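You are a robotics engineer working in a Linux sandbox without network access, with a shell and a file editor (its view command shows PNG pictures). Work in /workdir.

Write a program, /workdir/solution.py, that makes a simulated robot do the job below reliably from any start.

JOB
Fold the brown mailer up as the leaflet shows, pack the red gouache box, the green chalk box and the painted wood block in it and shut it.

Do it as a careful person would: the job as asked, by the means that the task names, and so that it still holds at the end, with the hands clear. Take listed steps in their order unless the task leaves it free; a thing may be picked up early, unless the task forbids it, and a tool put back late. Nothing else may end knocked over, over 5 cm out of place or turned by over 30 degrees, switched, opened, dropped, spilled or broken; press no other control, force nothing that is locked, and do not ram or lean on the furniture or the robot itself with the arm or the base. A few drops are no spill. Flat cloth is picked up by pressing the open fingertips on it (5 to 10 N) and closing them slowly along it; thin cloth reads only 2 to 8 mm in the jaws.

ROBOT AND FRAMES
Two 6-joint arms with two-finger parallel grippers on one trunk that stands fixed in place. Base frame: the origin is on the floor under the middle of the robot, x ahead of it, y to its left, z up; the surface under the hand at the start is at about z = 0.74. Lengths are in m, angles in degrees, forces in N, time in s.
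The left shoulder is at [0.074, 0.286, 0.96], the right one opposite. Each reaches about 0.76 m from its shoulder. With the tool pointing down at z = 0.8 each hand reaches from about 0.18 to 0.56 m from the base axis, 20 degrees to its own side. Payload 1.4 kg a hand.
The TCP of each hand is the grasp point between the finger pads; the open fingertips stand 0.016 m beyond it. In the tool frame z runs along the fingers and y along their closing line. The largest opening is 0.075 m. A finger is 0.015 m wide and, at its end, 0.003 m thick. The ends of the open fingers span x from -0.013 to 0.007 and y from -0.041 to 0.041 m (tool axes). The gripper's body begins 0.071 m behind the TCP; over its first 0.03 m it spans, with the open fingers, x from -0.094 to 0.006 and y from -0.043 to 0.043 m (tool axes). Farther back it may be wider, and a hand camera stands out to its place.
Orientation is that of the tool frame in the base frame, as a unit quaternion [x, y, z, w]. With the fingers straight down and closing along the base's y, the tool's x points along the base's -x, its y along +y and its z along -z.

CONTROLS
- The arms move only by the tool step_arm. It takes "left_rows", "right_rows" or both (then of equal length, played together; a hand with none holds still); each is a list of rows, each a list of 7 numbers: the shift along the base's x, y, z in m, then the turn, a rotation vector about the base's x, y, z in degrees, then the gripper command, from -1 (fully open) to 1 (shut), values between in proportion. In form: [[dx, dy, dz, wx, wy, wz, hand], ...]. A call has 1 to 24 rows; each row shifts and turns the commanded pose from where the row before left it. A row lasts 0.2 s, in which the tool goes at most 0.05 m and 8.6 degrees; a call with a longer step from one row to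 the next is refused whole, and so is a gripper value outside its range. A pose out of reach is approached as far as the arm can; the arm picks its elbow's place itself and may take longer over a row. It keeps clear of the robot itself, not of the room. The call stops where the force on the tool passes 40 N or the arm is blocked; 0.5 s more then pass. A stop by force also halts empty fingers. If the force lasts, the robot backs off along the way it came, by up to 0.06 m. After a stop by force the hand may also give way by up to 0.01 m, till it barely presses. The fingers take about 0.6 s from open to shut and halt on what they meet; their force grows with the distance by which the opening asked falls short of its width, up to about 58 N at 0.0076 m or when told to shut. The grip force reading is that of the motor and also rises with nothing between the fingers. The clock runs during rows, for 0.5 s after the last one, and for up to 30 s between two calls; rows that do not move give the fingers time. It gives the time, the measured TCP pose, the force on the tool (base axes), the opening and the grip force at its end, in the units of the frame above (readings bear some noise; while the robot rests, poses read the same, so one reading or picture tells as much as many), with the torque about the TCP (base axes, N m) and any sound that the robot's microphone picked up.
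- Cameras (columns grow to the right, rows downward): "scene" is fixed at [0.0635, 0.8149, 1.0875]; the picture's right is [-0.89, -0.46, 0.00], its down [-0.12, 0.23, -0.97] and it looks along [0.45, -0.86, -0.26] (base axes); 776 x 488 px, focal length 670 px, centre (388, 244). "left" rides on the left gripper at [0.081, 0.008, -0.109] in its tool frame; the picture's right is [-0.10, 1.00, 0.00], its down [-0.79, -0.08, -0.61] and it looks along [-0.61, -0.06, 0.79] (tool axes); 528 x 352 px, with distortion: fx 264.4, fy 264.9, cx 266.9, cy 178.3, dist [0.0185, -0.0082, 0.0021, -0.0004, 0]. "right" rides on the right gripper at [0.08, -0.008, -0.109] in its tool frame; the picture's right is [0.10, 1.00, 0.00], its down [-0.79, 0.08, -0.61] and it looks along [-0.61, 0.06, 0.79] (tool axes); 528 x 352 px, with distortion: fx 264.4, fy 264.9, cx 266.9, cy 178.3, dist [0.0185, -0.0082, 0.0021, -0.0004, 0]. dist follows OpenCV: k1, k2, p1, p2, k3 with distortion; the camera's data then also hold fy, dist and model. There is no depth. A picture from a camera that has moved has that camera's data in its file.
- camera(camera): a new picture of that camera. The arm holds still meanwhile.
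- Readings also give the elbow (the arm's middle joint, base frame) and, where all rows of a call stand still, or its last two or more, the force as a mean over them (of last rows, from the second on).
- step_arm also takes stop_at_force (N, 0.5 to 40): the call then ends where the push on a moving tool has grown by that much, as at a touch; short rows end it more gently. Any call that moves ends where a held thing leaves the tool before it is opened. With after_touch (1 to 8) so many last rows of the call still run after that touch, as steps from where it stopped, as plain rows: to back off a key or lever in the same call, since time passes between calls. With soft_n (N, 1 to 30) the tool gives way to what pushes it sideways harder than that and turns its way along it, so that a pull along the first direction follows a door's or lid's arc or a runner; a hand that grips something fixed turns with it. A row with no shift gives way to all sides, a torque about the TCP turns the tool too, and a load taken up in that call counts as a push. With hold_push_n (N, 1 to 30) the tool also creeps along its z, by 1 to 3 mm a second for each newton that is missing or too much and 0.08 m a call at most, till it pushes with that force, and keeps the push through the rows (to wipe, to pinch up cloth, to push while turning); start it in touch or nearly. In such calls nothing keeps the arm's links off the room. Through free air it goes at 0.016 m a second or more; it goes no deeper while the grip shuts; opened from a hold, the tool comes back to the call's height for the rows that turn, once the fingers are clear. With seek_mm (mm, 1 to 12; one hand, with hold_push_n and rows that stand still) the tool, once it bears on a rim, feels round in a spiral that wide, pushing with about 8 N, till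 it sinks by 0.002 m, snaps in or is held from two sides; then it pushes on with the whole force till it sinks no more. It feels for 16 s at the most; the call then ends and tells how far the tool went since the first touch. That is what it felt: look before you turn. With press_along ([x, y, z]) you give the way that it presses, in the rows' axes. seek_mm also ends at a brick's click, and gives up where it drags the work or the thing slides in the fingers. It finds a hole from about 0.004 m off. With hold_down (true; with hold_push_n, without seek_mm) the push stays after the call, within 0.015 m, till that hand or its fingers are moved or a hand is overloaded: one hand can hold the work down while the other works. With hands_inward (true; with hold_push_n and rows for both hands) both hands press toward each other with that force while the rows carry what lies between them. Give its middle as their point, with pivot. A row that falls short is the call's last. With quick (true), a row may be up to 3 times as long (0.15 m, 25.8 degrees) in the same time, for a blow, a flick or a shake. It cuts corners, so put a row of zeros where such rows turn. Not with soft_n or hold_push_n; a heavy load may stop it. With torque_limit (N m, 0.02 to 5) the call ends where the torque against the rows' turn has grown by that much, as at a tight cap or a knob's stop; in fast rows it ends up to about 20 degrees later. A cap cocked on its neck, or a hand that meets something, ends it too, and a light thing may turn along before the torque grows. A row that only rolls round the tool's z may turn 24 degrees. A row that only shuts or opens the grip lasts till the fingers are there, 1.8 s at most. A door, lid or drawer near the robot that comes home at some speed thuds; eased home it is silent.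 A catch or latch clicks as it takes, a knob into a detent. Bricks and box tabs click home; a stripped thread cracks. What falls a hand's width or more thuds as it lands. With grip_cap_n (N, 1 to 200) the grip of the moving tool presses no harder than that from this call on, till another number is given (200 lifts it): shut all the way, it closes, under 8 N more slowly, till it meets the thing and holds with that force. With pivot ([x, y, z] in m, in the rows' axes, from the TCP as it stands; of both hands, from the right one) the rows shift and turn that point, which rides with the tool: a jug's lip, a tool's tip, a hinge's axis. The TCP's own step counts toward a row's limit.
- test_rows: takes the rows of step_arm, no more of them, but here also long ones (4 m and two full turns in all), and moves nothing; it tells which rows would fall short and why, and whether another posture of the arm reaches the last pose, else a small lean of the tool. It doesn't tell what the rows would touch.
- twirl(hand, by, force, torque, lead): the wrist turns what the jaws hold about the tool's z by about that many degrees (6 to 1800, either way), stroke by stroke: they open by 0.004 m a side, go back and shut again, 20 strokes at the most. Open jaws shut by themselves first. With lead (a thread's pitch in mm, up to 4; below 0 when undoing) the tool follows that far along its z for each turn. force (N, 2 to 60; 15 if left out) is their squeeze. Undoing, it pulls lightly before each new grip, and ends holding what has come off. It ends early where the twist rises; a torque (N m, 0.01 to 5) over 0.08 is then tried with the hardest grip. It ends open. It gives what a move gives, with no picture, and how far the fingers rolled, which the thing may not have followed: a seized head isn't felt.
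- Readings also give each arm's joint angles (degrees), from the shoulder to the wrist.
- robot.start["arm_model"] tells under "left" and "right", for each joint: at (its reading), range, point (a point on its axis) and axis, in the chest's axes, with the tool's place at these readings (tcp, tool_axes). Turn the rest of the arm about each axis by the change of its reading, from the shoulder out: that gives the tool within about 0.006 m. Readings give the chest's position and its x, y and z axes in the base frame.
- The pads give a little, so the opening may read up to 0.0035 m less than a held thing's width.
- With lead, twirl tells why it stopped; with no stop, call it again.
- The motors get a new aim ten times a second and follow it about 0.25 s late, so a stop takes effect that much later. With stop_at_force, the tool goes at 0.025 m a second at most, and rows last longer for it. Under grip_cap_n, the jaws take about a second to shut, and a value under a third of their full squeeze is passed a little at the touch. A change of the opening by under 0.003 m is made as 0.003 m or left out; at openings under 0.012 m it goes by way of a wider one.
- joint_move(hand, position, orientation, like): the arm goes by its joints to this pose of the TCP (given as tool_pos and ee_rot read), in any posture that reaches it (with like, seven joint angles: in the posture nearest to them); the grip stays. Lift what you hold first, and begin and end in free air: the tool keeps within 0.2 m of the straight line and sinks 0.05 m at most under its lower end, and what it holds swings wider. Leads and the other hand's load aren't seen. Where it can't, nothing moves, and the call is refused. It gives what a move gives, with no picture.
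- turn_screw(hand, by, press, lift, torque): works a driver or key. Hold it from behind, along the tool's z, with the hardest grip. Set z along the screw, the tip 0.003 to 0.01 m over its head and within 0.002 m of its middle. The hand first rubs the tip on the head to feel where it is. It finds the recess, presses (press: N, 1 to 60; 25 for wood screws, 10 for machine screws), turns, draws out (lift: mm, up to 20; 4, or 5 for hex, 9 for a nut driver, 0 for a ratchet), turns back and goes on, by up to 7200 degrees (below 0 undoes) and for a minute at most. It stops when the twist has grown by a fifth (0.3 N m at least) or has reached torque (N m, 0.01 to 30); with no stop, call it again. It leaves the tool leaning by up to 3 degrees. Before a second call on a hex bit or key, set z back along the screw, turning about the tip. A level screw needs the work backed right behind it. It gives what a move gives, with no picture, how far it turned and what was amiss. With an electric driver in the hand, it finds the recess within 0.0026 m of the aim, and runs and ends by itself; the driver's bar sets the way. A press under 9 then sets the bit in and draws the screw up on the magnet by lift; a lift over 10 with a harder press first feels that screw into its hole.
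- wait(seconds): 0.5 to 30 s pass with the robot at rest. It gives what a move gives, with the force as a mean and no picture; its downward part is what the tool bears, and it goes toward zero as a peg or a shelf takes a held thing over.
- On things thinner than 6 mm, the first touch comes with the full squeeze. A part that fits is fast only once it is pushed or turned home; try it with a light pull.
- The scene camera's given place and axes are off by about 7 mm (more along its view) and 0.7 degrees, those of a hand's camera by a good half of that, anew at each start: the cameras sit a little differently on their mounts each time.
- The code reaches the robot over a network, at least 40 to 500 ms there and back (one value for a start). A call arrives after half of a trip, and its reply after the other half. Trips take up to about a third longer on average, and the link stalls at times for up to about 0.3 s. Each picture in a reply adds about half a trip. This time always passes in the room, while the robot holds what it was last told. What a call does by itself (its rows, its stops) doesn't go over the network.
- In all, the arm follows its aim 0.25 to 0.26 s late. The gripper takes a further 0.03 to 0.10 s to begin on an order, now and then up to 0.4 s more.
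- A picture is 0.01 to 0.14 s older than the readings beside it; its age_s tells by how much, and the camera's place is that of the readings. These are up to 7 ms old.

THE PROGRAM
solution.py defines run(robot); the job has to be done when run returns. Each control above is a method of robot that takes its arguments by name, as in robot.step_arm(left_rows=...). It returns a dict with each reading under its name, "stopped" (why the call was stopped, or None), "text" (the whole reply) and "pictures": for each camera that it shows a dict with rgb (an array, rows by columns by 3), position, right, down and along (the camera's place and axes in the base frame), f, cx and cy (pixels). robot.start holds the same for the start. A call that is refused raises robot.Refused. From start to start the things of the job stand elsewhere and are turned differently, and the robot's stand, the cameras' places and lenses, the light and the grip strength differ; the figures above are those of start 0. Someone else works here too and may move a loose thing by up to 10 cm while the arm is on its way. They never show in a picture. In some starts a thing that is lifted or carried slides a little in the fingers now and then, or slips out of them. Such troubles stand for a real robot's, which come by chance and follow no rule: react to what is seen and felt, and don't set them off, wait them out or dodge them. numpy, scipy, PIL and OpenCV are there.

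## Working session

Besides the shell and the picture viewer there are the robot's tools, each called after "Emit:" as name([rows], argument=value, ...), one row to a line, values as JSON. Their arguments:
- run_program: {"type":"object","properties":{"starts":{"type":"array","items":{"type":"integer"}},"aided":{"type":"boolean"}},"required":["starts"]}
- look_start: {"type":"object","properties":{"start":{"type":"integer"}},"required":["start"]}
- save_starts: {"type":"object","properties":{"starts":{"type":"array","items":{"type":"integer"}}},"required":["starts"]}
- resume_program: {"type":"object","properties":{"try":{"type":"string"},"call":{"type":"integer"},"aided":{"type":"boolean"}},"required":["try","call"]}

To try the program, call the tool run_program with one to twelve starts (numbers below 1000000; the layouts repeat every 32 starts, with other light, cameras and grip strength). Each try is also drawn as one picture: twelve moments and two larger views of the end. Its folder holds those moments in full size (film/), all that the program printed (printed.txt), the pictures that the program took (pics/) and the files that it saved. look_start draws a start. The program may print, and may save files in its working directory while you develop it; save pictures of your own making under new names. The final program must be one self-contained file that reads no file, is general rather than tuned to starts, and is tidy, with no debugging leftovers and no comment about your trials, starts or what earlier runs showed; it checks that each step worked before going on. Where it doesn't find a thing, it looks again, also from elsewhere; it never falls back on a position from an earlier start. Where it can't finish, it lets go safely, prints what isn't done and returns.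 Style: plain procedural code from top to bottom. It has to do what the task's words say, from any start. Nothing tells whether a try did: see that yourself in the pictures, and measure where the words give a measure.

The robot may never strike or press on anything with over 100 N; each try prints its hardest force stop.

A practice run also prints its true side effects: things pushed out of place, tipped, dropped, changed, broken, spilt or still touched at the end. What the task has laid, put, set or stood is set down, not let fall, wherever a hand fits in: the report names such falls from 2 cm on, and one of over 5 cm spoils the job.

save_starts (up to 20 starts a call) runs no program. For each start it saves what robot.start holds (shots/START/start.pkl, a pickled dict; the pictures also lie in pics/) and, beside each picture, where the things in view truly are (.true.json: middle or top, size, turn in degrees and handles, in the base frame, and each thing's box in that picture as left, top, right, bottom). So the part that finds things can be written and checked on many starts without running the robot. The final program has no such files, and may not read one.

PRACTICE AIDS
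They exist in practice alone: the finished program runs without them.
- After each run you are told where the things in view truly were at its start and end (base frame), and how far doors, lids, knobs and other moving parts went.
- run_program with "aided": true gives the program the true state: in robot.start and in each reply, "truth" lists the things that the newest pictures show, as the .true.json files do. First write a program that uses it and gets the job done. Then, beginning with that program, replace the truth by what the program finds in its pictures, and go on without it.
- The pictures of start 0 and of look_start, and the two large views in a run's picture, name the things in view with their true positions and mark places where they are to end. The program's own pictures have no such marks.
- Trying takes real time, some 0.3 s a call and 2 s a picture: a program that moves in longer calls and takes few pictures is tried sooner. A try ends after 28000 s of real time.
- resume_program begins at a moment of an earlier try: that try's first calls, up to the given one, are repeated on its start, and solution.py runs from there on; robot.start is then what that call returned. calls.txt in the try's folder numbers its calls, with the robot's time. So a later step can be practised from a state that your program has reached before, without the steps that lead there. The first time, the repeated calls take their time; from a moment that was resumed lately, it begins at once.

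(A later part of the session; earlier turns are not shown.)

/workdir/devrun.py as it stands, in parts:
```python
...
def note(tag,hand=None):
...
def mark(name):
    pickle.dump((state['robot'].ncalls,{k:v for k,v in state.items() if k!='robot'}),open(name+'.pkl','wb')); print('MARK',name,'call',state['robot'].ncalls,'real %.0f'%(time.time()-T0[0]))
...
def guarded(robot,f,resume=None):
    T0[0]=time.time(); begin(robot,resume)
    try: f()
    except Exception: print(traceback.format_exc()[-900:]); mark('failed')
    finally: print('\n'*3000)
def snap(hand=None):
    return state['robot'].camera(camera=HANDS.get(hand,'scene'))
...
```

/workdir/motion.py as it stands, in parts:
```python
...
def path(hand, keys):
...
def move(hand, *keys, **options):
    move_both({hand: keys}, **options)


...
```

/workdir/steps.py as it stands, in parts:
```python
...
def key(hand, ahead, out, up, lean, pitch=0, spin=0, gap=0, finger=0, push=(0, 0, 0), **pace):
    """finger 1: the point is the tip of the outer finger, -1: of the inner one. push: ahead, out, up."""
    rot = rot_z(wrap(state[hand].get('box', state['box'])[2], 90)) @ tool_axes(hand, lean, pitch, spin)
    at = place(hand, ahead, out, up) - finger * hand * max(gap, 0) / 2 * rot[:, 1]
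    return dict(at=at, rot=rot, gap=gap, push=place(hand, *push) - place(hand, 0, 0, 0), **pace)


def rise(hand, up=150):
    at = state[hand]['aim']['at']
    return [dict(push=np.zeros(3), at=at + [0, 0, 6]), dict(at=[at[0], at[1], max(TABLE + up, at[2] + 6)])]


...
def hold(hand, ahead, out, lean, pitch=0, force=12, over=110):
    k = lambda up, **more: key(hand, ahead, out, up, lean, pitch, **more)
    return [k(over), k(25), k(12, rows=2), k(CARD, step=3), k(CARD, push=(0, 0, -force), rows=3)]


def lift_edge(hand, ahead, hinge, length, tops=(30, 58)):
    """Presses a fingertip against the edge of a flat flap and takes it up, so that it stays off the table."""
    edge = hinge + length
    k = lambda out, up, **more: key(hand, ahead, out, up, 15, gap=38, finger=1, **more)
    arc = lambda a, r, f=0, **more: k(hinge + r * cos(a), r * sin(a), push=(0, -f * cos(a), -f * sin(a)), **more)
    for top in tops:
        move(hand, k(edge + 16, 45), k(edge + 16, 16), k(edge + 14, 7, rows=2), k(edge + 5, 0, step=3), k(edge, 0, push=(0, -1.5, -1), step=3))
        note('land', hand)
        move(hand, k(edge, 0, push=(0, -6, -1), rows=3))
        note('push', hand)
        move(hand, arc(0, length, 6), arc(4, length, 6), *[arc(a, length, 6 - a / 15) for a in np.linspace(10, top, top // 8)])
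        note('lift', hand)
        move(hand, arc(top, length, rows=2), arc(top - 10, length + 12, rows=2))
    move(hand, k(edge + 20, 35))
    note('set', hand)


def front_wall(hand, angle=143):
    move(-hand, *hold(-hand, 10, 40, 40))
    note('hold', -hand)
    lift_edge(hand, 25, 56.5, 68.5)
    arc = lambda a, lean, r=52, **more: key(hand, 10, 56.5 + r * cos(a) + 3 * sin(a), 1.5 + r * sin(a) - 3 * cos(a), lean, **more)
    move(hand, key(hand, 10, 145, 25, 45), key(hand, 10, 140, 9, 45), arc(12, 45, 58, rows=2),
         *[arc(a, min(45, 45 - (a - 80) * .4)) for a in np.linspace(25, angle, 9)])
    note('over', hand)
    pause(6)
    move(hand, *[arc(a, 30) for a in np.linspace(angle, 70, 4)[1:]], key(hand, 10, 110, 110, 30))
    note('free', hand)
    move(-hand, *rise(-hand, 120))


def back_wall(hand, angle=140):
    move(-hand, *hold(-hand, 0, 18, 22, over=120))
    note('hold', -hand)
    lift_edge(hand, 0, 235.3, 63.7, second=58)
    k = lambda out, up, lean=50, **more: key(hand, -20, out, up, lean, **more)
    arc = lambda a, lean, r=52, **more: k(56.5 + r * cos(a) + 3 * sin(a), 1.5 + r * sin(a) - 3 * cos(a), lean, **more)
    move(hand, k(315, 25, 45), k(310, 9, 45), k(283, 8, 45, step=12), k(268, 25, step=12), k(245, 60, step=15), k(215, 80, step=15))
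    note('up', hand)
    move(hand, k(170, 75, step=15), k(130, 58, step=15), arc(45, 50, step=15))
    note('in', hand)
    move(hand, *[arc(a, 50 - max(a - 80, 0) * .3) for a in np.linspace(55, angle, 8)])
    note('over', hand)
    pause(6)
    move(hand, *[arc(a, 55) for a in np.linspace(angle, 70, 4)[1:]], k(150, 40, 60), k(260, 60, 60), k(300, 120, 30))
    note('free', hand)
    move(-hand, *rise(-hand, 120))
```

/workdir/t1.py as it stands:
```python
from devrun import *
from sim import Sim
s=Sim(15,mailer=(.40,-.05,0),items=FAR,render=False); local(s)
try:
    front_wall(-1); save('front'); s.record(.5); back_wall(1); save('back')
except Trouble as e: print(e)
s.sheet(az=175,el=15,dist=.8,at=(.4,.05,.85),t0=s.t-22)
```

```bash
cd /workdir && sed -i 's/, 63.7, second=58)/, 63.7)/' steps.py && python3 t1.py | tail -n 13
cat > solution.py <<'E'
import sys; sys.path.insert(0,'/workdir')
from devrun import *
def go():
    front_wall(-1); snap(); mark('front'); back_wall(1); snap(); mark('back')
def run(robot): guarded(robot,go,('020_start15','turned'))
E
```

```text
 14  34 free   r e(5,1,6) w1 F(0,0,0) g0 F=78 rfe=0 lfe=0  {rf1|F 2 rf-1|F 2}
 16  39 hold   r e(-3,-3,0) w0 F(-2,2,20) g0  {rf1|base 10 rf-1|base 10}
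 17  43 land   l e(0,6,0) w1 F(1,4,13) g38  {lf1|table 13}
 18  44 push   l e(0,6,0) w1 F(0,8,13) g38 box(1,-1,0)  {lf1|table 13}
 19  46 lift   l e(-1,1,-2) w1 F(0,3,1) g38 T=27  {lf1|table 13 lf1|T 15}
 21  50 land   l e(0,10,0) w2 F(1,5,13) g38 T=5  {lf1|T 3 lf1|table 7}
 22  51 push   l e(0,10,0) w2 F(0,9,11) g38 box(2,-2,0)  {lf1|table 11}
 23  54 lift   l e(-2,4,-3) w1 F(0,2,0) g38 Lid=3 T=47  {lf1|table 11 lf1|T 15}
 25  56 set    l e(-2,7,-4) w2 F(0,0,0) g38 Lid=0 T=18  {lf1|T 2}
 26  60 up     l e(1,1,0) w0 F(0,0,0) g0 B=10 Lid=25 T=23 box(3,-4,0)  {lf-1|T 4 lf1|T 1}
 27  63 in     l e(-4,2,-3) w1 F(0,1,0) g0 B=40 Lid=29 T=19  {lf1|T 1 lf-1|T 2 lf-1|Lid 4 lbody|T 3 lf1|Lid 7 lbody|Lid 1 lf1|B 2 lf-1|B 1}
 28  65 over   l e(0,3,6) w1 F(-1,2,4) g0 B=128 Lid=-22 T=14  {lbody|Lid 1 lf-1|B 3 lf1|B 3 rmotor|T 1}
 30  75 free   l e(2,-1,3) w1 F(0,0,0) g0 B=70 Lid=-7 T=19 box(5,-7,0)  {lf1|B 4 lf-1|B 3 rmotor|T 1}
```

View /workdir/v/f.png

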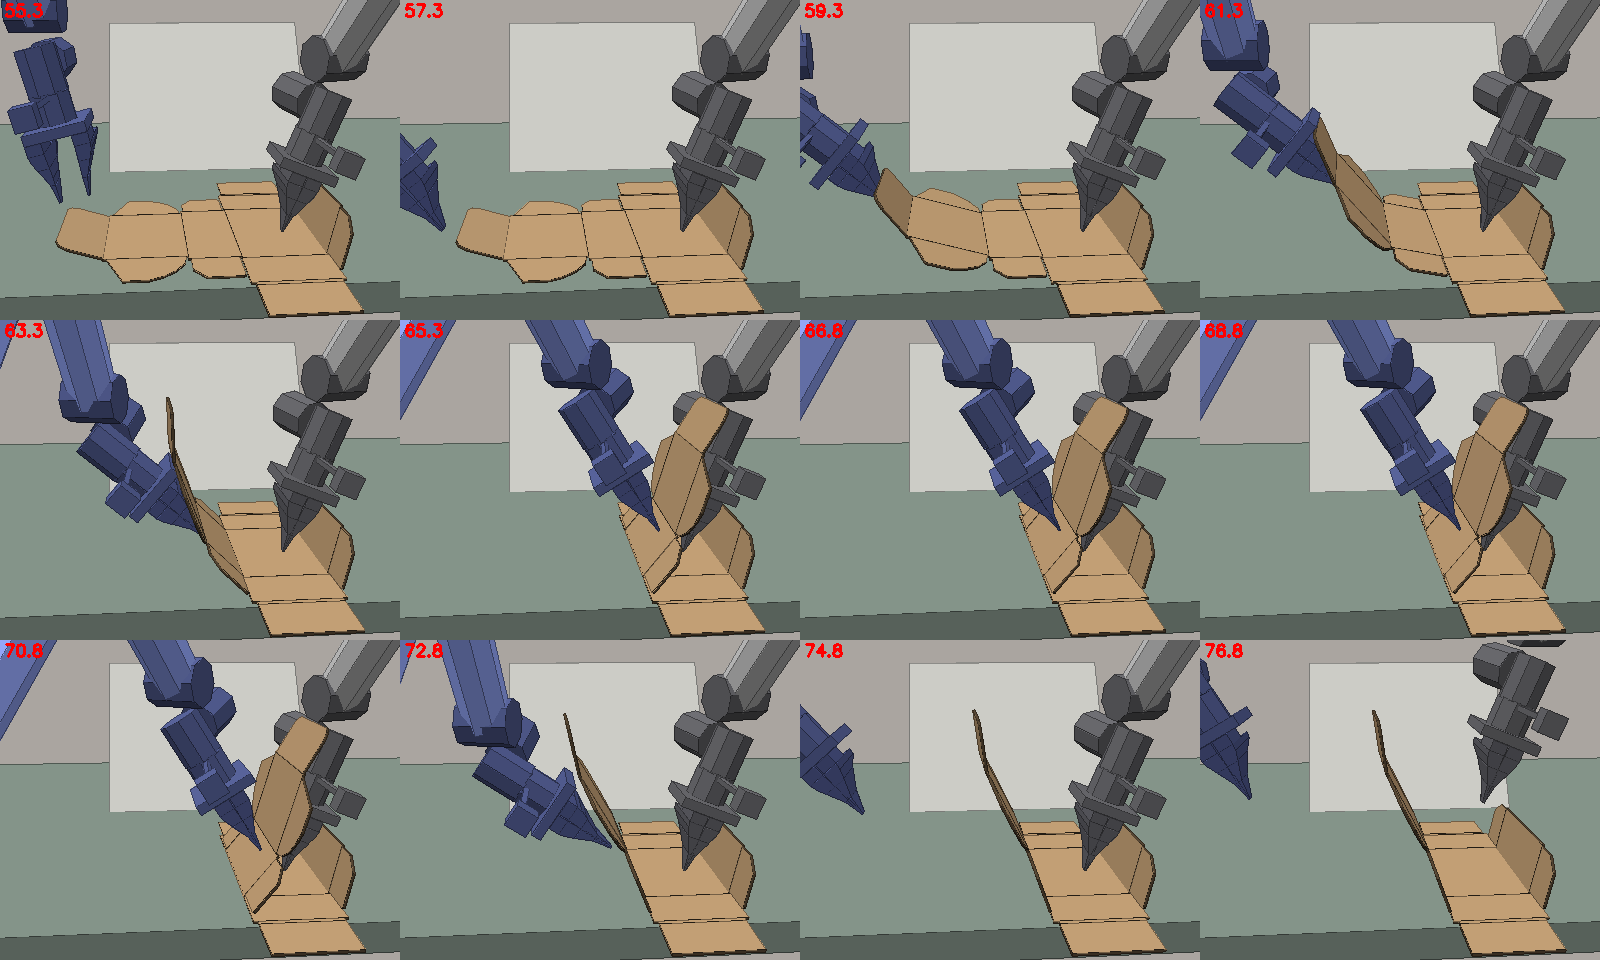

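Emit:
resume_program(try="runs/020_start15", call=69, aided=true)

```text
start 15: the program ran to its end; ended at 175 s after 32 calls; force stops 0; side effects: none; picture: runs/021_start15/film.png
truly, at the start (base frame, m): brown mailer middle [0.4, -0.052, 0.741], turned -86.0 degrees; red gouache box middle [0.382, -0.353, 0.748], turned -162.0 degrees; brown mailer inside top [0.404, -0.051, 0.743], turned -86.0 degrees; green chalk box middle [0.55, -0.374, 0.748], turned -155.0 degrees; painted wood block middle [0.47, 0.342, 0.748], turned 14.0 degrees; brown mailer left front ear middle [0.303, 0.055, 0.741], turned to -0.0 degrees (shut 90.0, open 0.0); brown mailer left outer wall middle [0.391, 0.074, 0.741], turned to -0.0 degrees (shut 90.0, open 0.0); brown mailer left wall top middle [0.389, 0.111, 0.741], turned to 0.0 degrees (shut 90.0, open 0.0); brown mailer left inner wall middle [0.386, 0.149, 0.741], turned to 0.0 degrees (shut 90.0, open 0.0); brown mailer front wall middle [0.309, -0.058, 0.741], turned to 0.0 degrees (shut 90.0, open 0.0); brown mailer left back ear middle [0.482, 0.067, 0.741], turned to 0.0 degrees (shut 90.0, open 0.0); brown mailer right front ear middle [0.318, -0.17, 0.741], turned to -0.0 degrees (shut 90.0, open 0.0); brown mailer back wall middle [0.491, -0.045, 0.741], turned to -0.0 degrees (shut 90.0, open 0.0); brown mailer right outer wall middle [0.408, -0.177, 0.741], turned to -0.0 degrees (shut 90.0, open 0.0); brown mailer left lid wing middle [0.573, 0.065, 0.741], turned to 0.0 degrees (shut 90.0, open 0.0); brown mailer right wall top middle [0.411, -0.215, 0.741], turned to 0.0 degrees (shut 90.0, open 0.0)
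truly, at the end (base frame, m): brown mailer middle [0.401, -0.054, 0.741], turned -1.0 degrees; red gouache box middle [0.382, -0.353, 0.748], turned -162.0 degrees; brown mailer inside top [0.401, -0.05, 0.743], turned -1.0 degrees; green chalk box middle [0.55, -0.374, 0.748], turned -155.0 degrees; painted wood block middle [0.47, 0.342, 0.748], turned 14.0 degrees; brown mailer tuck flap middle [0.406, 0.212, 0.742], turned to 0.1 degrees (shut 90.0, open 0.0); brown mailer front wall middle [0.4, -0.145, 0.742], turned to 0.0 degrees (shut 90.0, open 0.0); brown mailer back wall middle [0.403, 0.037, 0.742], turned to 0.3 degrees (shut 90.0, open 0.0); brown mailer right outer wall middle [0.527, -0.057, 0.742], turned to 0.1 degrees (shut 90.0, open 0.0); brown mailer left outer wall middle [0.276, -0.052, 0.742], turned to 0.1 degrees (shut 90.0, open 0.0); brown mailer right front ear middle [0.512, -0.146, 0.742], turned to 0.3 degrees (shut 90.0, open 0.0); brown mailer left front ear middle [0.287, -0.142, 0.742], turned to 0.0 degrees (shut 90.0, open 0.0); brown mailer lid middle [0.404, 0.126, 0.742], turned to -0.4 degrees (shut 90.0, open 0.0); brown mailer left lid wing middle [0.299, 0.128, 0.742], turned to 0.1 degrees (shut 90.0, open 0.0); brown mailer right back ear middle [0.515, 0.033, 0.742], turned to 0.0 degrees (shut 90.0, open 0.0); brown mailer left back ear middle [0.29, 0.037, 0.742], turned to 0.1 degrees (shut 90.0, open 0.0)
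truly, parts that move: brown mailer left front ear turns from 90 (shut) to 0 (open) degrees: -0 at the start, -0 to -0 on the way, 0 at the end; brown mailer left outer wall turns from 90 (shut) to 0 (open) degrees: -0 at the start, -0 to 0.1 on the way, 0.1 at the end; brown mailer left wall top turns from 90 (shut) to 0 (open) degrees: 0 at the start, 0 to 0 on the way, -0 at the end; brown mailer left inner wall turns from 90 (shut) to 0 (open) degrees: 0 at the start, 0 to 0 on the way, -0 at the end; brown mailer front wall turns from 90 (shut) to 0 (open) degrees: 0 at the start, 0 to 0 on the way, 0 at the end; brown mailer left back ear turns from 90 (shut) to 0 (open) degrees: 0 at the start, 0 to 0.1 on the way, 0.1 at the end; brown mailer right front ear turns from 90 (shut) to 0 (open) degrees: -0 at the start, -0 to 0.3 on the way, 0.3 at the end; brown mailer back wall turns from 90 (shut) to 0 (open) degrees: -0 at the start, -0 to 5.8 on the way, 0.3 at the end
```

```bash
cd /workdir && ./last 200
```

```text
/workdir/runs/021_start15
 70 100 hold   l e(0,1,-4) w1 F(0,2,14) g0 box(-2,-4,0)
 71 104 land   r e(0,0,0) w1 F(-5,3,3) g38
 72 105 push   r e(0,-2,0) w1 F(-2,8,2) g38
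 73 107 lift   r e(-2,-10,-5) w1 F(0,0,-1) g38
 75 111 land   r e(-2,0,0) w1 F(-5,3,3) g38
 76 112 push   r e(-2,-2,0) w2 F(-5,7,4) g38
 77 115 lift   r e(-4,-2,-8) w1 F(0,1,-1) g38
 79 117 set    r e(-3,-1,0) w1 F(0,-2,1) g38
 80 121 over   r e(-3,2,-2) w1 F(-4,3,1) g0
 82 130 free   r e(3,0,3) w2 F(-1,0,0) g0
MARK front call 84 real 175
 85 135 hold   r e(-2,4,-2) w1 F(-1,2,19) g0
 86 140 land   l e(-1,7,-2) w2 F(0,4,10) g38
 87 141 push   l e(-2,5,-1) w2 F(2,8,9) g38
 88 142 lift   l e(-1,4,-7) w2 F(1,3,-2) g38 Lid=4 B=3
 90 147 land   l e(2,8,-2) w2 F(2,3,7) g38 Lid=0 B=0
 91 148 push   l e(1,6,-1) w2 F(2,8,8) g38
 92 150 lift   l e(1,21,-9) w4 F(1,5,-1) g38 T=2 Lid=7 B=6
 94 153 set    l e(0,8,-6) w2 F(0,-1,1) g38 B=0 Lid=0
 95 157 up     l e(0,-1,-2) w1 F(3,1,-1) g0 T=0
 96 160 in     l e(-5,2,-6) w2 F(-1,1,2) g0
 97 162 over   l e(-2,-3,-1) w1 F(-4,2,1) g0
 99 173 free   l e(1,-3,3) w1 F(0,0,-1) g0
MARK back call 101 real 389
```

```bash
cd /workdir && ls runs runs/021_start15 runs/021_start15/film; ls runs/011*; cat runs/011*/solution.py | cut -c1-250; grep -v '^$' runs/011*/printed.txt | cut -c1-200 | head -50
```

```text
runs:
002_start1
004_start6
005_start2
006_start15
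006_start2
006_start21
007_start21
008_start21
009_start15
010_start15
011_start15
012_start15
013_start15
014_start15
015_start15
016_start0
016_start15
016_start23
017_start15
018_start15
019_start15
019_start24
019_start30
020_start12
020_start15
021_start15

runs/021_start15:
back.pkl
calls.txt
film
film.png
front.pkl
pics
printed.txt
solution.py

runs/021_start15/film:
00_0s.png
01_15s.png
02_35s.png
03_51s.png
04_66s.png
05_79s.png
06_100s.png
07_115s.png
08_128s.png
09_140s.png
10_168s.png
11_175s.png
calls.txt
film
film.png
log.txt
pics
printed.txt
solution.py
import sys; sys.path.insert(0,'/workdir')
from dev import *
def run(robot):
    b=Rob(robot,state='/workdir/states/s15a'); t0=time.time(); b.frame(); W=b.W; M=b.M; L='left';R='right'
    B=M@Rz(90)   # base-like frame: x = v, y = -u
    b.play(left=b.poly(L,dict(p=W(-160,-85,20),F=[0,0,0],n=2)),right=b.poly(R,dict(F=[0,0,-12],n=2)))
    for name,tilt,g in [('open15',15,0),('open35',35,0),('shut8',8,1)]:
        RL=B@Rx(-tilt)@DOWN; o=-RL[:,1]*0.0375*(1-g)/2
        b.play(left=b.poly(L,dict(p=W(-152,-85,18)+o,R=RL,g=g),dict(p=W(-152,-85,8)+o,n=2),dict(p=W(-152,-85,0)+o,n=3),dict(F=[0,0,-3],n=2),dict(p=W(-141,-85,0)+o,n=4),dict(F=M@[6,0,-3],n=6))); b.show(L,name+' push')
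        b.pic(L)
        b.play(left=b.line(L,W(-141,-85,2)+o,F=M@[5,0,0],n=5)); b.show(L,2)
        b.play(left=b.line(L,W(-140,-85,8)+o,F=M@[4,0,0],n=4)); b.show(L,8)
        if b.angles().get('left front ear',0)>4: b.pic(L); b.save('s15b'); break
        b.play(left=b.line(L,W(-160,-85,20)+o,F=[0,0,0],n=2))
    print(time.time()-t0, b.last['time']); print('\n'*3000)
open15 push l t11.7 uvz [-122.1  -83.5    1.9] e [ 0.8  1.5 -3. ] [0.2 1.  1.4] F [-4.  -1.7  1.4] gap 0.0381 {} (0, 0, 1, -86.0, 0)
2 l t13.5 uvz [-121.7  -83.     3.1] e [ 1.2  2.  -3.8] [0.2 1.  1.5] F [-4.2 -0.  -1.7] gap 0.0384 {} (0, 0, 1, -86.0, 0)
8 l t14.9 uvz [-121.4  -82.7    8.9] e [ 0.5  2.3 -4. ] [0.5 0.9 1.4] F [-2.6  0.2 -1.6] gap 0.0381 {'left front ear': 6.3} (0, 0, 1, -86.0, 0)
saved s15b call 8
67.68623471260071 14.9
```

View /workdir/runs/021_start15/film.png

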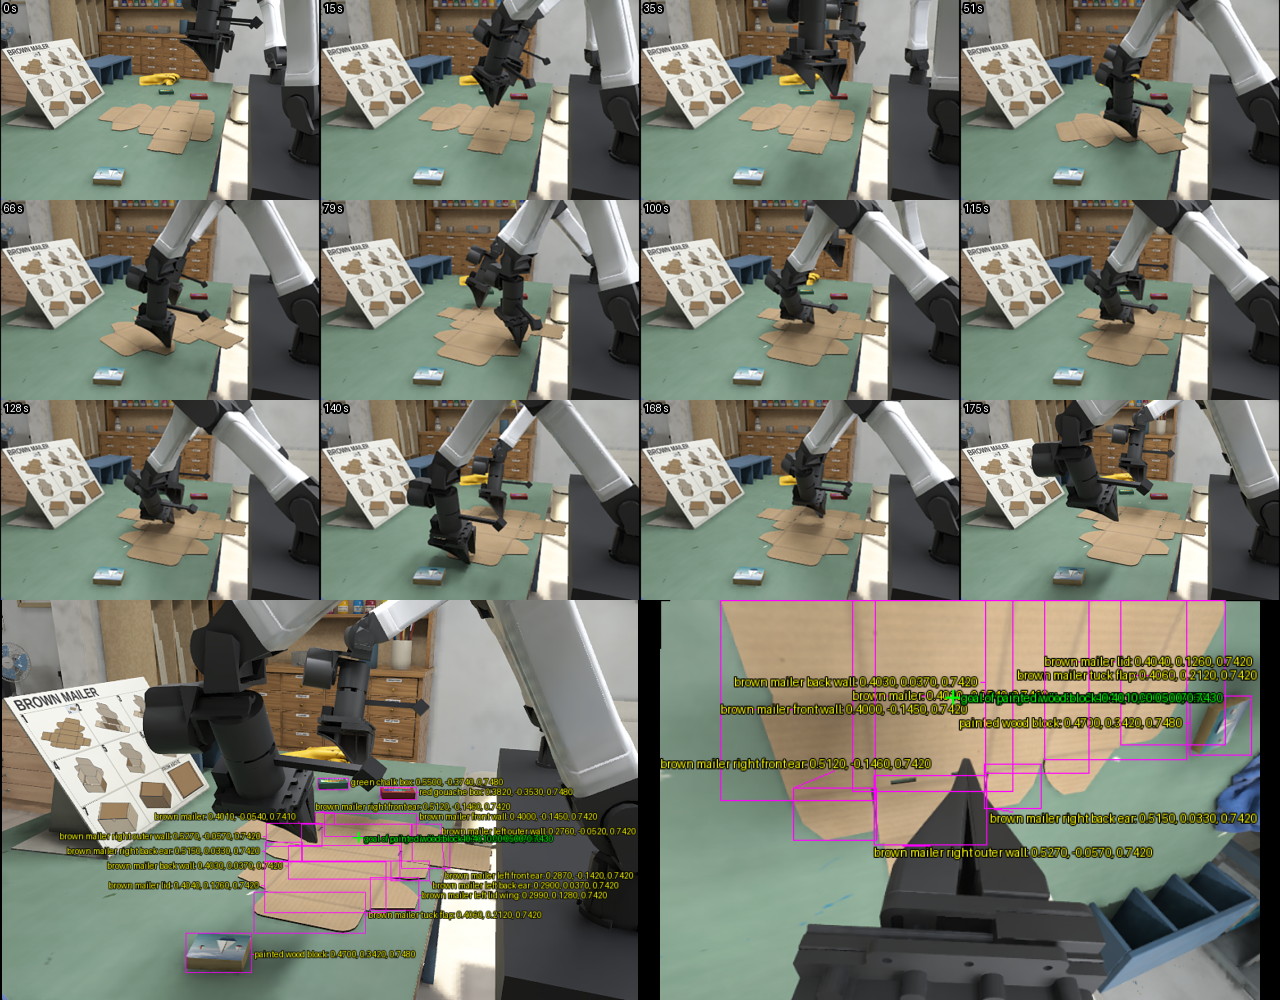

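```bash
cd /workdir && cat > solution.py <<'E'
import sys; sys.path.insert(0,'/workdir')
from devrun import *
def go():
    hand=-1; move(1,*hold(1,10,40,40)); note('hold',1); edge=125
    for lean,gap,down,F in [(15,38,3,6),(15,38,1,6),(7,75,3,6),(28,20,3,6),(15,38,3,11)]:
        k=lambda out,up,**m: key(hand,25,out,up,lean,gap=gap,finger=1,**m); print('--',lean,gap,down,F)
        move(hand,k(edge+14,40),k(edge+14,16),k(edge+14,7,rows=2),k(edge+14,0,step=3),k(edge+14,0,push=(0,0,-down),rows=2)); note('land',hand)
        if down==3 and lean==15 and F==6: snap(hand)
        move(hand,k(edge,0,push=(0,-2,-down),step=3),k(edge,0,push=(0,-F,-down),rows=4)); note('push',hand); snap(hand)
        move(hand,k(edge,2,push=(0,-F,0),rows=4)); note('2',hand)
        move(hand,k(edge,9,push=(0,-F,0),rows=4)); note('9',hand); snap(hand)
        move(hand,k(edge+14,15,rows=2),k(edge+14,40))
def run(robot): guarded(robot,go,('020_start15','turned'))
E
cat sheet.py
```

```text
import sys,glob,cv2,numpy as np
d=sorted(glob.glob('/workdir/runs/*'))[-1] if len(sys.argv)<2 or sys.argv[1]=='-' else glob.glob('/workdir/runs/'+sys.argv[1]+'*')[0]
fs=[f for f in sorted(glob.glob(d+'/pics/*.png')) if '/000_' not in f]
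if len(sys.argv)>2: fs=[f for f in fs if any(k in f.split('/')[-1] for k in sys.argv[2:])]
ims=[]
for f in fs:
    im=cv2.imread(f)
    im=cv2.resize(im,(528,352),interpolation=cv2.INTER_AREA) if im.shape[1]!=528 else im
    cv2.putText(im,f.split('/')[-1][:-4],(4,16),0,0.55,(0,255,255),2); ims.append(im)
n=min(3,len(ims))
while len(ims)%n: ims.append(0*ims[0])
cv2.imwrite('/workdir/v/s.png',np.vstack([np.hstack(ims[i:i+n]) for i in range(0,len(ims),n)]))
```

Emit:
resume_program(try="runs/020_start15", call=69, aided=true)

```text
start 15: the program ran to its end; ended at 149 s after 37 calls; force stops 0; side effects: order box is still touched; picture: runs/022_start15/film.png
truly, at the start (base frame, m): brown mailer middle [0.4, -0.052, 0.741], turned -86.0 degrees; red gouache box middle [0.382, -0.353, 0.748], turned -162.0 degrees; brown mailer inside top [0.404, -0.051, 0.743], turned -86.0 degrees; green chalk box middle [0.55, -0.374, 0.748], turned -155.0 degrees; painted wood block middle [0.47, 0.342, 0.748], turned 14.0 degrees; brown mailer left front ear middle [0.303, 0.055, 0.741], turned to -0.0 degrees (shut 90.0, open 0.0); brown mailer left outer wall middle [0.391, 0.074, 0.741], turned to -0.0 degrees (shut 90.0, open 0.0); brown mailer left wall top middle [0.389, 0.111, 0.741], turned to 0.0 degrees (shut 90.0, open 0.0); brown mailer left inner wall middle [0.386, 0.149, 0.741], turned to 0.0 degrees (shut 90.0, open 0.0); brown mailer front wall middle [0.309, -0.058, 0.741], turned to 0.0 degrees (shut 90.0, open 0.0); brown mailer left back ear middle [0.482, 0.067, 0.741], turned to 0.0 degrees (shut 90.0, open 0.0); brown mailer right front ear middle [0.318, -0.17, 0.741], turned to -0.0 degrees (shut 90.0, open 0.0);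 brown mailer back wall middle [0.491, -0.045, 0.741], turned to -0.0 degrees (shut 90.0, open 0.0); brown mailer right outer wall middle [0.408, -0.177, 0.741], turned to -0.0 degrees (shut 90.0, open 0.0); brown mailer left lid wing middle [0.573, 0.065, 0.741], turned to 0.0 degrees (shut 90.0, open 0.0); brown mailer right wall top middle [0.411, -0.215, 0.741], turned to 0.0 degrees (shut 90.0, open 0.0)
truly, at the end (base frame, m): brown mailer middle [0.401, -0.054, 0.741], turned -1.0 degrees; red gouache box middle [0.382, -0.353, 0.748], turned -162.0 degrees; brown mailer inside top [0.401, -0.05, 0.743], turned -1.0 degrees; green chalk box middle [0.55, -0.374, 0.748], turned -155.0 degrees; painted wood block middle [0.47, 0.342, 0.748], turned 14.0 degrees; brown mailer back wall middle [0.403, 0.037, 0.741], turned to 0.0 degrees (shut 90.0, open 0.0); brown mailer front wall middle [0.4, -0.145, 0.742], turned to 0.8 degrees (shut 90.0, open 0.0); brown mailer right back ear middle [0.515, 0.033, 0.742], turned to 0.0 degrees (shut 90.0, open 0.0); brown mailer right front ear middle [0.512, -0.146, 0.742], turned to -0.0 degrees (shut 90.0, open 0.0); brown mailer right outer wall middle [0.527, -0.057, 0.742], turned to 0.0 degrees (shut 90.0, open 0.0); brown mailer left back ear middle [0.29, 0.037, 0.742], turned to 0.0 degrees (shut 90.0, open 0.0); brown mailer lid middle [0.404, 0.126, 0.741], turned to -0.0 degrees (shut 90.0, open 0.0); brown mailer left outer wall middle [0.276, -0.052, 0.742], turned to 0.0 degrees (shut 90.0, open 0.0); brown mailer left front ear middle [0.287, -0.142, 0.742], turned to 0.0 degrees (shut 90.0, open 0.0); brown mailer right wall top middle [0.565, -0.057, 0.742], turned to -0.0 degrees (shut 90.0, open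 0.0); brown mailer right lid wing middle [0.51, 0.124, 0.741], turned to 0.0 degrees (shut 90.0, open 0.0)
truly, parts that move: brown mailer left front ear turns from 90 (shut) to 0 (open) degrees: -0 at the start, -0 to -0 on the way, 0 at the end; brown mailer left outer wall turns from 90 (shut) to 0 (open) degrees: -0 at the start, -0 to -0 on the way, 0 at the end; brown mailer left wall top turns from 90 (shut) to 0 (open) degrees: 0 at the start, 0 to 0 on the way, -0 at the end; brown mailer left inner wall turns from 90 (shut) to 0 (open) degrees: 0 at the start, 0 to 0 on the way, -0 at the end; brown mailer front wall turns from 90 (shut) to 0 (open) degrees: 0 at the start, 0 to 4.7 on the way, 0.8 at the end; brown mailer left back ear turns from 90 (shut) to 0 (open) degrees: 0 at the start, 0 to 0 on the way, 0 at the end; brown mailer right front ear turns from 90 (shut) to 0 (open) degrees: -0 at the start, -0 to -0 on the way, -0 at the end; brown mailer back wall turns from 90 (shut) to 0 (open) degrees: -0 at the start, -0 to -0 on the way, 0 at the end
```

```bash
cd /workdir && ./last 200; ls runs/022*/pics | tail -n 24 | grep png
```

```text
/workdir/runs/022_start15
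 70 100 hold   l e(1,1,-4) w1 F(1,2,14) g0 box(-2,-4,0)
-- 15 38 3 6
 71 104 land   r e(-1,-1,-1) w1 F(0,1,7) g38
 73 106 push   r e(1,-2,-1) w1 F(-4,7,5) g38
 75 108 2      r e(1,-2,-2) w1 F(-3,5,-1) g38
 76 109 9      r e(1,-2,-5) w1 F(0,7,-3) g38 F=3
-- 15 38 1 6
 79 113 land   r e(-1,-2,0) w2 F(0,1,5) g38 F=1
 80 116 push   r e(1,-2,0) w1 F(-3,8,2) g38
 82 117 2      r e(1,-2,-2) w1 F(-2,7,0) g38
 83 119 9      r e(1,-2,-4) w1 F(1,7,-2) g38 F=4
-- 7 75 3 6
 86 123 land   r e(0,0,-1) w1 F(1,-1,7) g74 F=1
 87 125 push   r e(-2,-1,-2) w1 F(-4,5,5) g75
 89 127 2      r e(-2,-2,-3) w1 F(-1,4,-1) g75
 90 128 9      r e(-2,-2,-8) w1 F(0,5,-2) g75 F=3
-- 28 20 3 6
 93 133 land   r e(-2,0,0) w1 F(0,0,6) g20 F=1
 94 135 push   r e(0,-1,0) w2 F(-2,7,5) g20
 96 137 2      r e(0,-2,-1) w2 F(3,6,1) g20
 97 138 9      r e(0,-2,-3) w1 F(1,7,-2) g21 F=5
-- 15 38 3 11
100 142 land   r e(0,1,-1) w1 F(-1,2,8) g38 F=1
101 145 push   r e(2,-3,-1) w1 F(-3,10,6) g39
103 146 2      r e(2,-4,-2) w1 F(-1,11,-1) g39
104 148 9      r e(2,-3,-6) w1 F(0,10,-2) g39 F=3
084_right.png
088_right.png
090_right.png
094_right.png
099_right.png
102_right.png
107_right.png
110_right.png
115_right.png
119_right.png
124_right.png
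127_right.png
```

```bash
cd /workdir && python3 - <<'E'
import cv2,numpy as np,glob
fs=sorted(glob.glob('runs/022*/pics/*right.png'))[-11:]
ims=[cv2.resize(cv2.imread(f)[110:230,150:390],None,fx=2,fy=2,interpolation=cv2.INTER_CUBIC) for f in [fs[i] for i in (0,1,2,6,7,8)]]
cv2.imwrite('v/s.png',np.vstack([np.hstack(ims[:3]),np.hstack(ims[3:])]))
E
```

```text
(no output)
```

View /workdir/v/s.png

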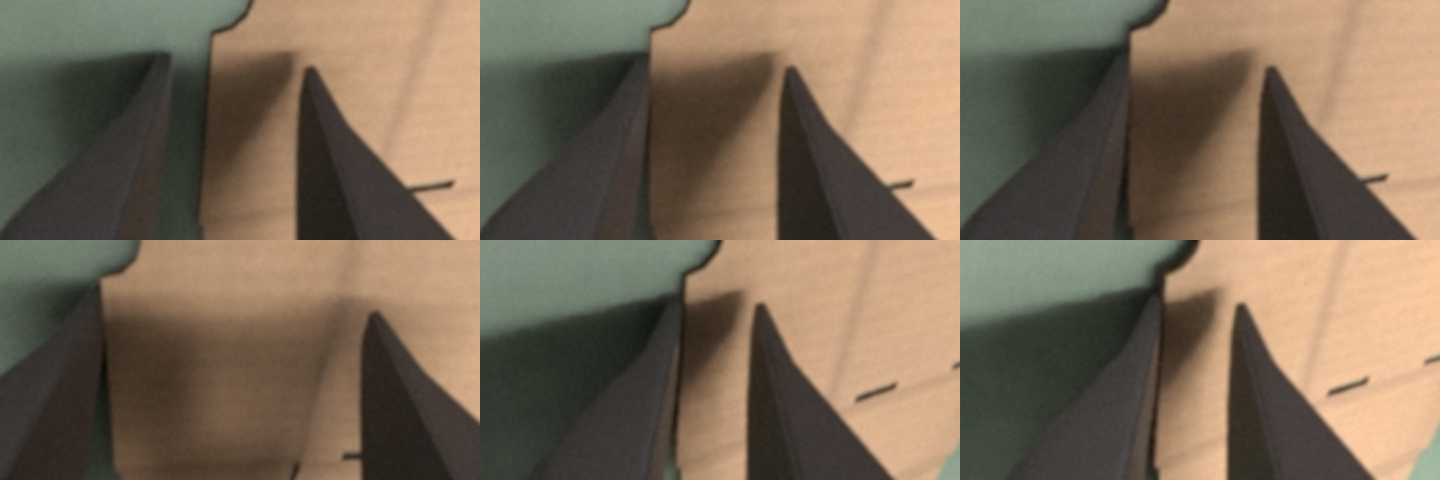

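```bash
cd /workdir && python3 - <<'E'
s=open('steps.py').read()
a=s.index("def lift_edge("); b=s.index("def front_wall(")
s=s[:a]+'''def lift_edge(hand, ahead, hinge, length, tops=(36, 54)):
    """Presses a fingertip against the edge of a flat flap and takes it up, so that it stays off the table."""
    edge = hinge + length
    k = lambda out, up, **more: key(hand, ahead, out, up, 25, gap=26, finger=1, **more)
    arc = lambda a, r, f=0, **more: k(hinge + r * cos(a), r * sin(a), push=(0, -f * cos(a), 1.5 - f * sin(a)), **more)
    for top in tops:
        move(hand, k(edge + 12, 45), k(edge + 12, 16), k(edge + 12, 7, rows=2), k(edge + 12, 0, step=3), k(edge + 12, 0, push=(0, 0, -1), rows=2),
             k(edge, 0, push=(0, -2, -1), step=3), k(edge, 0, push=(0, -7, -1), rows=4))
        note('push', hand)
        move(hand, arc(1, length, 7, rows=4), arc(6, length, 7, rows=3))
        note('6', hand)
        for a in range(12, top + 1, 6):
            move(hand, arc(a, length, 7 - a / 15, rows=2))
            note(str(a), hand)
        move(hand, arc(top, length, rows=2), arc(top - 10, length + 12, rows=2))
    move(hand, k(edge + 20, 35))
    note('set', hand)


'''+s[b:]
s=s.replace("""    move(-hand, *hold(-hand, 0, 18, 22, over=120))
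    note('hold', -hand)
    lift_edge(hand, 0, 235.3, 63.7)
""","""    move(-hand, key(-hand, 0, 0, 120, 30), *hold(-hand, -20, -170, 35))
    note('hold', -hand)
    lift_edge(hand, 0, 235.3, 63.7)
    move(-hand, *rise(-hand, 40), *hold(-hand, 0, 18, 22, over=60))
""")
open('steps.py','w').write(s)
E
python3 t1.py | grep -v '^ *[0-9]* *[0-9]* [0-9]'
cat > solution.py <<'E'
import sys; sys.path.insert(0,'/workdir')
from devrun import *
def go():
    front_wall(-1); snap(); mark('front'); back_wall(1); snap(); mark('back')
def run(robot): guarded(robot,go,('020_start15','turned'))
E
```

```text
(no output)
```

```bash
cd /workdir && python3 t1.py | cut -c1-150 | grep -E 'hold|set|over|free|up|in |reach'
```

```text
  2   4 hold   l e(0,2,1) w1 F(0,1,14) g0  {lf1|base 7 lf-1|base 7}
 23  36 set    r e(-2,2,-3) w1 F(0,0,0) g26 F=27  {rf-1|F 2}
 24  40 over   r e(0,5,3) w1 F(0,2,3) g0 F=135 rfe=-2 lfe=-2  {rf1|F 2 rf-1|F 2}
 26  48 free   r e(5,1,6) w1 F(0,0,0) g0 F=78 rfe=0  {rf1|F 2 rf-1|F 2}
 28  54 hold   r e(14,35,1) w6 F(0,17,21) g0  {lf1|right finger1.0 13 lf-1|right finger1.0 18 lbody|rbody 7 lf1|right finger1.1 20 lf-1|right finger1.
 49  85 set    l e(-1,2,-2) w1 F(0,0,0) g26 T=29 box(-1,11,0)  {lf1|T 1 rf1|Lid 12 rf-1|Lid 11}
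 51  94 up     l e(1,3,4) w0 F(0,3,2) g0 F=65 Lid=31 T=92 box(-2,13,0)  {rf1|Lid 10 rf-1|Lid 9 rf-1|F 2 lf-1|T 6 lf1|T 2}
 52  96 in     l e(1,3,1) w1 F(0,2,2) g0 Lid=20 T=138  {lf1|T 4 lf-1|T 4 rf-1|F 0 lbody|T 3}
 53  98 over   l e(-2,-2,0) w0 F(0,0,0) g0 Lid=17 T=72  {lbody|T 4 rf-1|F 0 rf-1|rfe 0}
 55 109 free   l e(2,-1,3) w1 F(0,0,0) g0 box(-2,14,0)  {rf-1|F 0 lbody|T 1 lf1|T 1}
```

```bash
cd /workdir && python3 - <<'E'
s=open('steps.py').read()
s=s.replace("""    note('free', hand)
    move(-hand, *rise(-hand, 120))


def back""","""    note('free', hand)
    move(-hand, *rise(-hand, 100), key(-hand, 0, 320, 100, 20))


def back""")
open('steps.py','w').write(s)
E
python3 t1.py | cut -c1-190 | grep -E 'hold|set|over|free|up|in |reach'
```

```text
  2   4 hold   l e(0,2,1) w1 F(0,1,14) g0  {lf1|base 7 lf-1|base 7}
 23  36 set    r e(-2,2,-3) w1 F(0,0,0) g26 F=27  {rf-1|F 2}
 24  40 over   r e(0,5,3) w1 F(0,2,3) g0 F=135 rfe=-2 lfe=-2  {rf1|F 2 rf-1|F 2}
 26  48 free   r e(5,1,6) w1 F(0,0,0) g0 F=78 rfe=0  {rf1|F 2 rf-1|F 2}
 28  56 hold   r e(-5,-3,1) w1 F(-1,2,16) g0  {rf1|Lid 8 rf-1|Lid 8}
 48  85 set    l e(0,-5,1) w2 F(0,0,0) g26 T=31  {lf1|T 2 rf1|Lid 9 rf-1|Lid 9}
 50  93 up     l e(1,3,2) w1 F(0,2,2) g0 F=76 Lid=25 T=78 box(1,-1,0)  {rf1|Lid 8 rf-1|Lid 8 rf-1|F 0 lf-1|T 1 lf1|T 1}
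 51  96 in     l e(0,2,1) w0 F(0,1,1) g0 Lid=7 T=127  {lf1|T 4 lf-1|T 4 rf-1|F 0 lbody|T 2}
 52  98 over   l e(-2,-2,0) w0 F(0,0,0) g0 Lid=13 T=71  {lbody|T 2 rf-1|F 0}
 54 108 free   l e(2,-1,3) w1 F(0,0,0) g0  {rf-1|F 0 lbody|T 1 lf1|T 1}
```

```bash
cd /workdir && python3 - <<'E'
s=open('steps.py').read()
s=s.replace("k(315, 25, 45), k(310, 9, 45), k(283, 8, 45, step=12), k(268, 25, step=12), k(245, 60, step=15), k(215, 80, step=15))","k(315, 25), k(310, 8), k(270, 8, step=10), k(263, 40, step=10), k(250, 75, step=15), k(222, 85, step=15))")
s=s.replace("hold(-hand, 0, 18, 22, over=60)","hold(-hand, 0, 10, 22, over=60)")
open('steps.py','w').write(s)
E
python3 t1.py | cut -c1-190 | tail -n 5
```

```text
 48  85 set    l e(0,-5,1) w2 F(0,0,0) g26 T=31  {lf1|T 2 rf1|Lid 9 rf-1|Lid 9}
 50  94 up     l e(0,2,1) w0 F(0,2,1) g0 Lid=28 T=63 box(1,-1,0)  {rf1|Lid 8 rf-1|Lid 8 lf-1|T 1 lf1|T 1}
 51  96 in     l e(0,2,1) w0 F(0,2,1) g0 Lid=8 T=127  {lf1|T 6 lf-1|T 4 lbody|T 5}
 52  98 over   l e(-2,-2,0) w0 F(0,0,0) g0 Lid=13 T=71  {lbody|T 2}
 54 109 free   l e(2,-1,3) w1 F(0,0,0) g0 box(2,-2,0)  {lbody|T 1 lf1|T 1}
```

```bash
cd /workdir && python3 t1.py | cut -c1-190 | sed -n '27,50p'
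```

```text
 33  65 24     l e(1,0,2) w0 F(0,5,2) g26 T=25  {lf1|T 6 rf1|Lid 9 rf-1|Lid 9}
 34  66 30     l e(1,0,2) w0 F(0,5,2) g26 T=31  {lf1|T 5 rf1|Lid 9 rf-1|Lid 8}
 35  67 36     l e(1,0,2) w0 F(0,4,2) g26 T=36  {lf1|T 5 rf1|Lid 8 rf-1|Lid 8}
 37  72 push   l e(0,-7,1) w1 F(0,6,1) g26 T=11  {lf1|T 6 rf1|Lid 9 rf-1|Lid 8 lf1|table 43}
 38  74 6      l e(0,-10,6) w2 F(0,6,2) g26 T=22  {lf1|T 6 rf1|Lid 9 rf-1|Lid 9}
 39  75 12     l e(-2,-16,7) w4 F(0,2,1) g26 T=33  {lf1|T 4 rf1|Lid 9 rf-1|Lid 9}
 40  76 18     l e(-2,-18,5) w4 F(0,1,0) g26 T=38  {lf1|T 2 rf1|Lid 9 rf-1|Lid 8}
 41  77 24     l e(-2,-19,4) w4 F(0,0,-1) g26 T=43  {lf1|T 1 rf1|Lid 9 rf-1|Lid 9}
 42  78 30     l e(-2,-18,3) w4 F(0,1,-1) g26 T=47  {lf1|T 1 rf1|Lid 9 rf-1|Lid 9}
 43  79 36     l e(-2,-17,2) w4 F(0,0,-1) g26 T=51  {lf1|T 1 rf1|Lid 9 rf-1|Lid 9}
 44  80 42     l e(-2,-16,1) w4 F(0,0,-1) g26 T=56  {lf1|T 1 rf1|Lid 9 rf-1|Lid 9}
 45  81 48     l e(-2,-14,1) w4 F(0,0,-1) g26 T=60  {lf1|T 1 rf1|Lid 9 rf-1|Lid 9}
 46  82 54     l e(-2,-11,-1) w3 F(0,1,-2) g26 T=63  {lf1|T 2 rf1|Lid 9 rf-1|Lid 9}
 48  85 set    l e(0,-5,1) w2 F(0,0,0) g26 T=31  {lf1|T 2 rf1|Lid 9 rf-1|Lid 9}
 50  94 up     l e(0,2,1) w0 F(0,2,1) g0 Lid=28 T=63 box(1,-1,0)  {rf1|Lid 8 rf-1|Lid 8 lf-1|T 1 lf1|T 1}
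 51  96 in     l e(0,2,1) w0 F(0,2,1) g0 Lid=8 T=127  {lf1|T 6 lf-1|T 4 lbody|T 5}
 52  98 over   l e(-2,-2,0) w0 F(0,0,0) g0 Lid=13 T=71  {lbody|T 2}
 54 109 free   l e(2,-1,3) w1 F(0,0,0) g0 box(2,-2,0)  {lbody|T 1 lf1|T 1}
```

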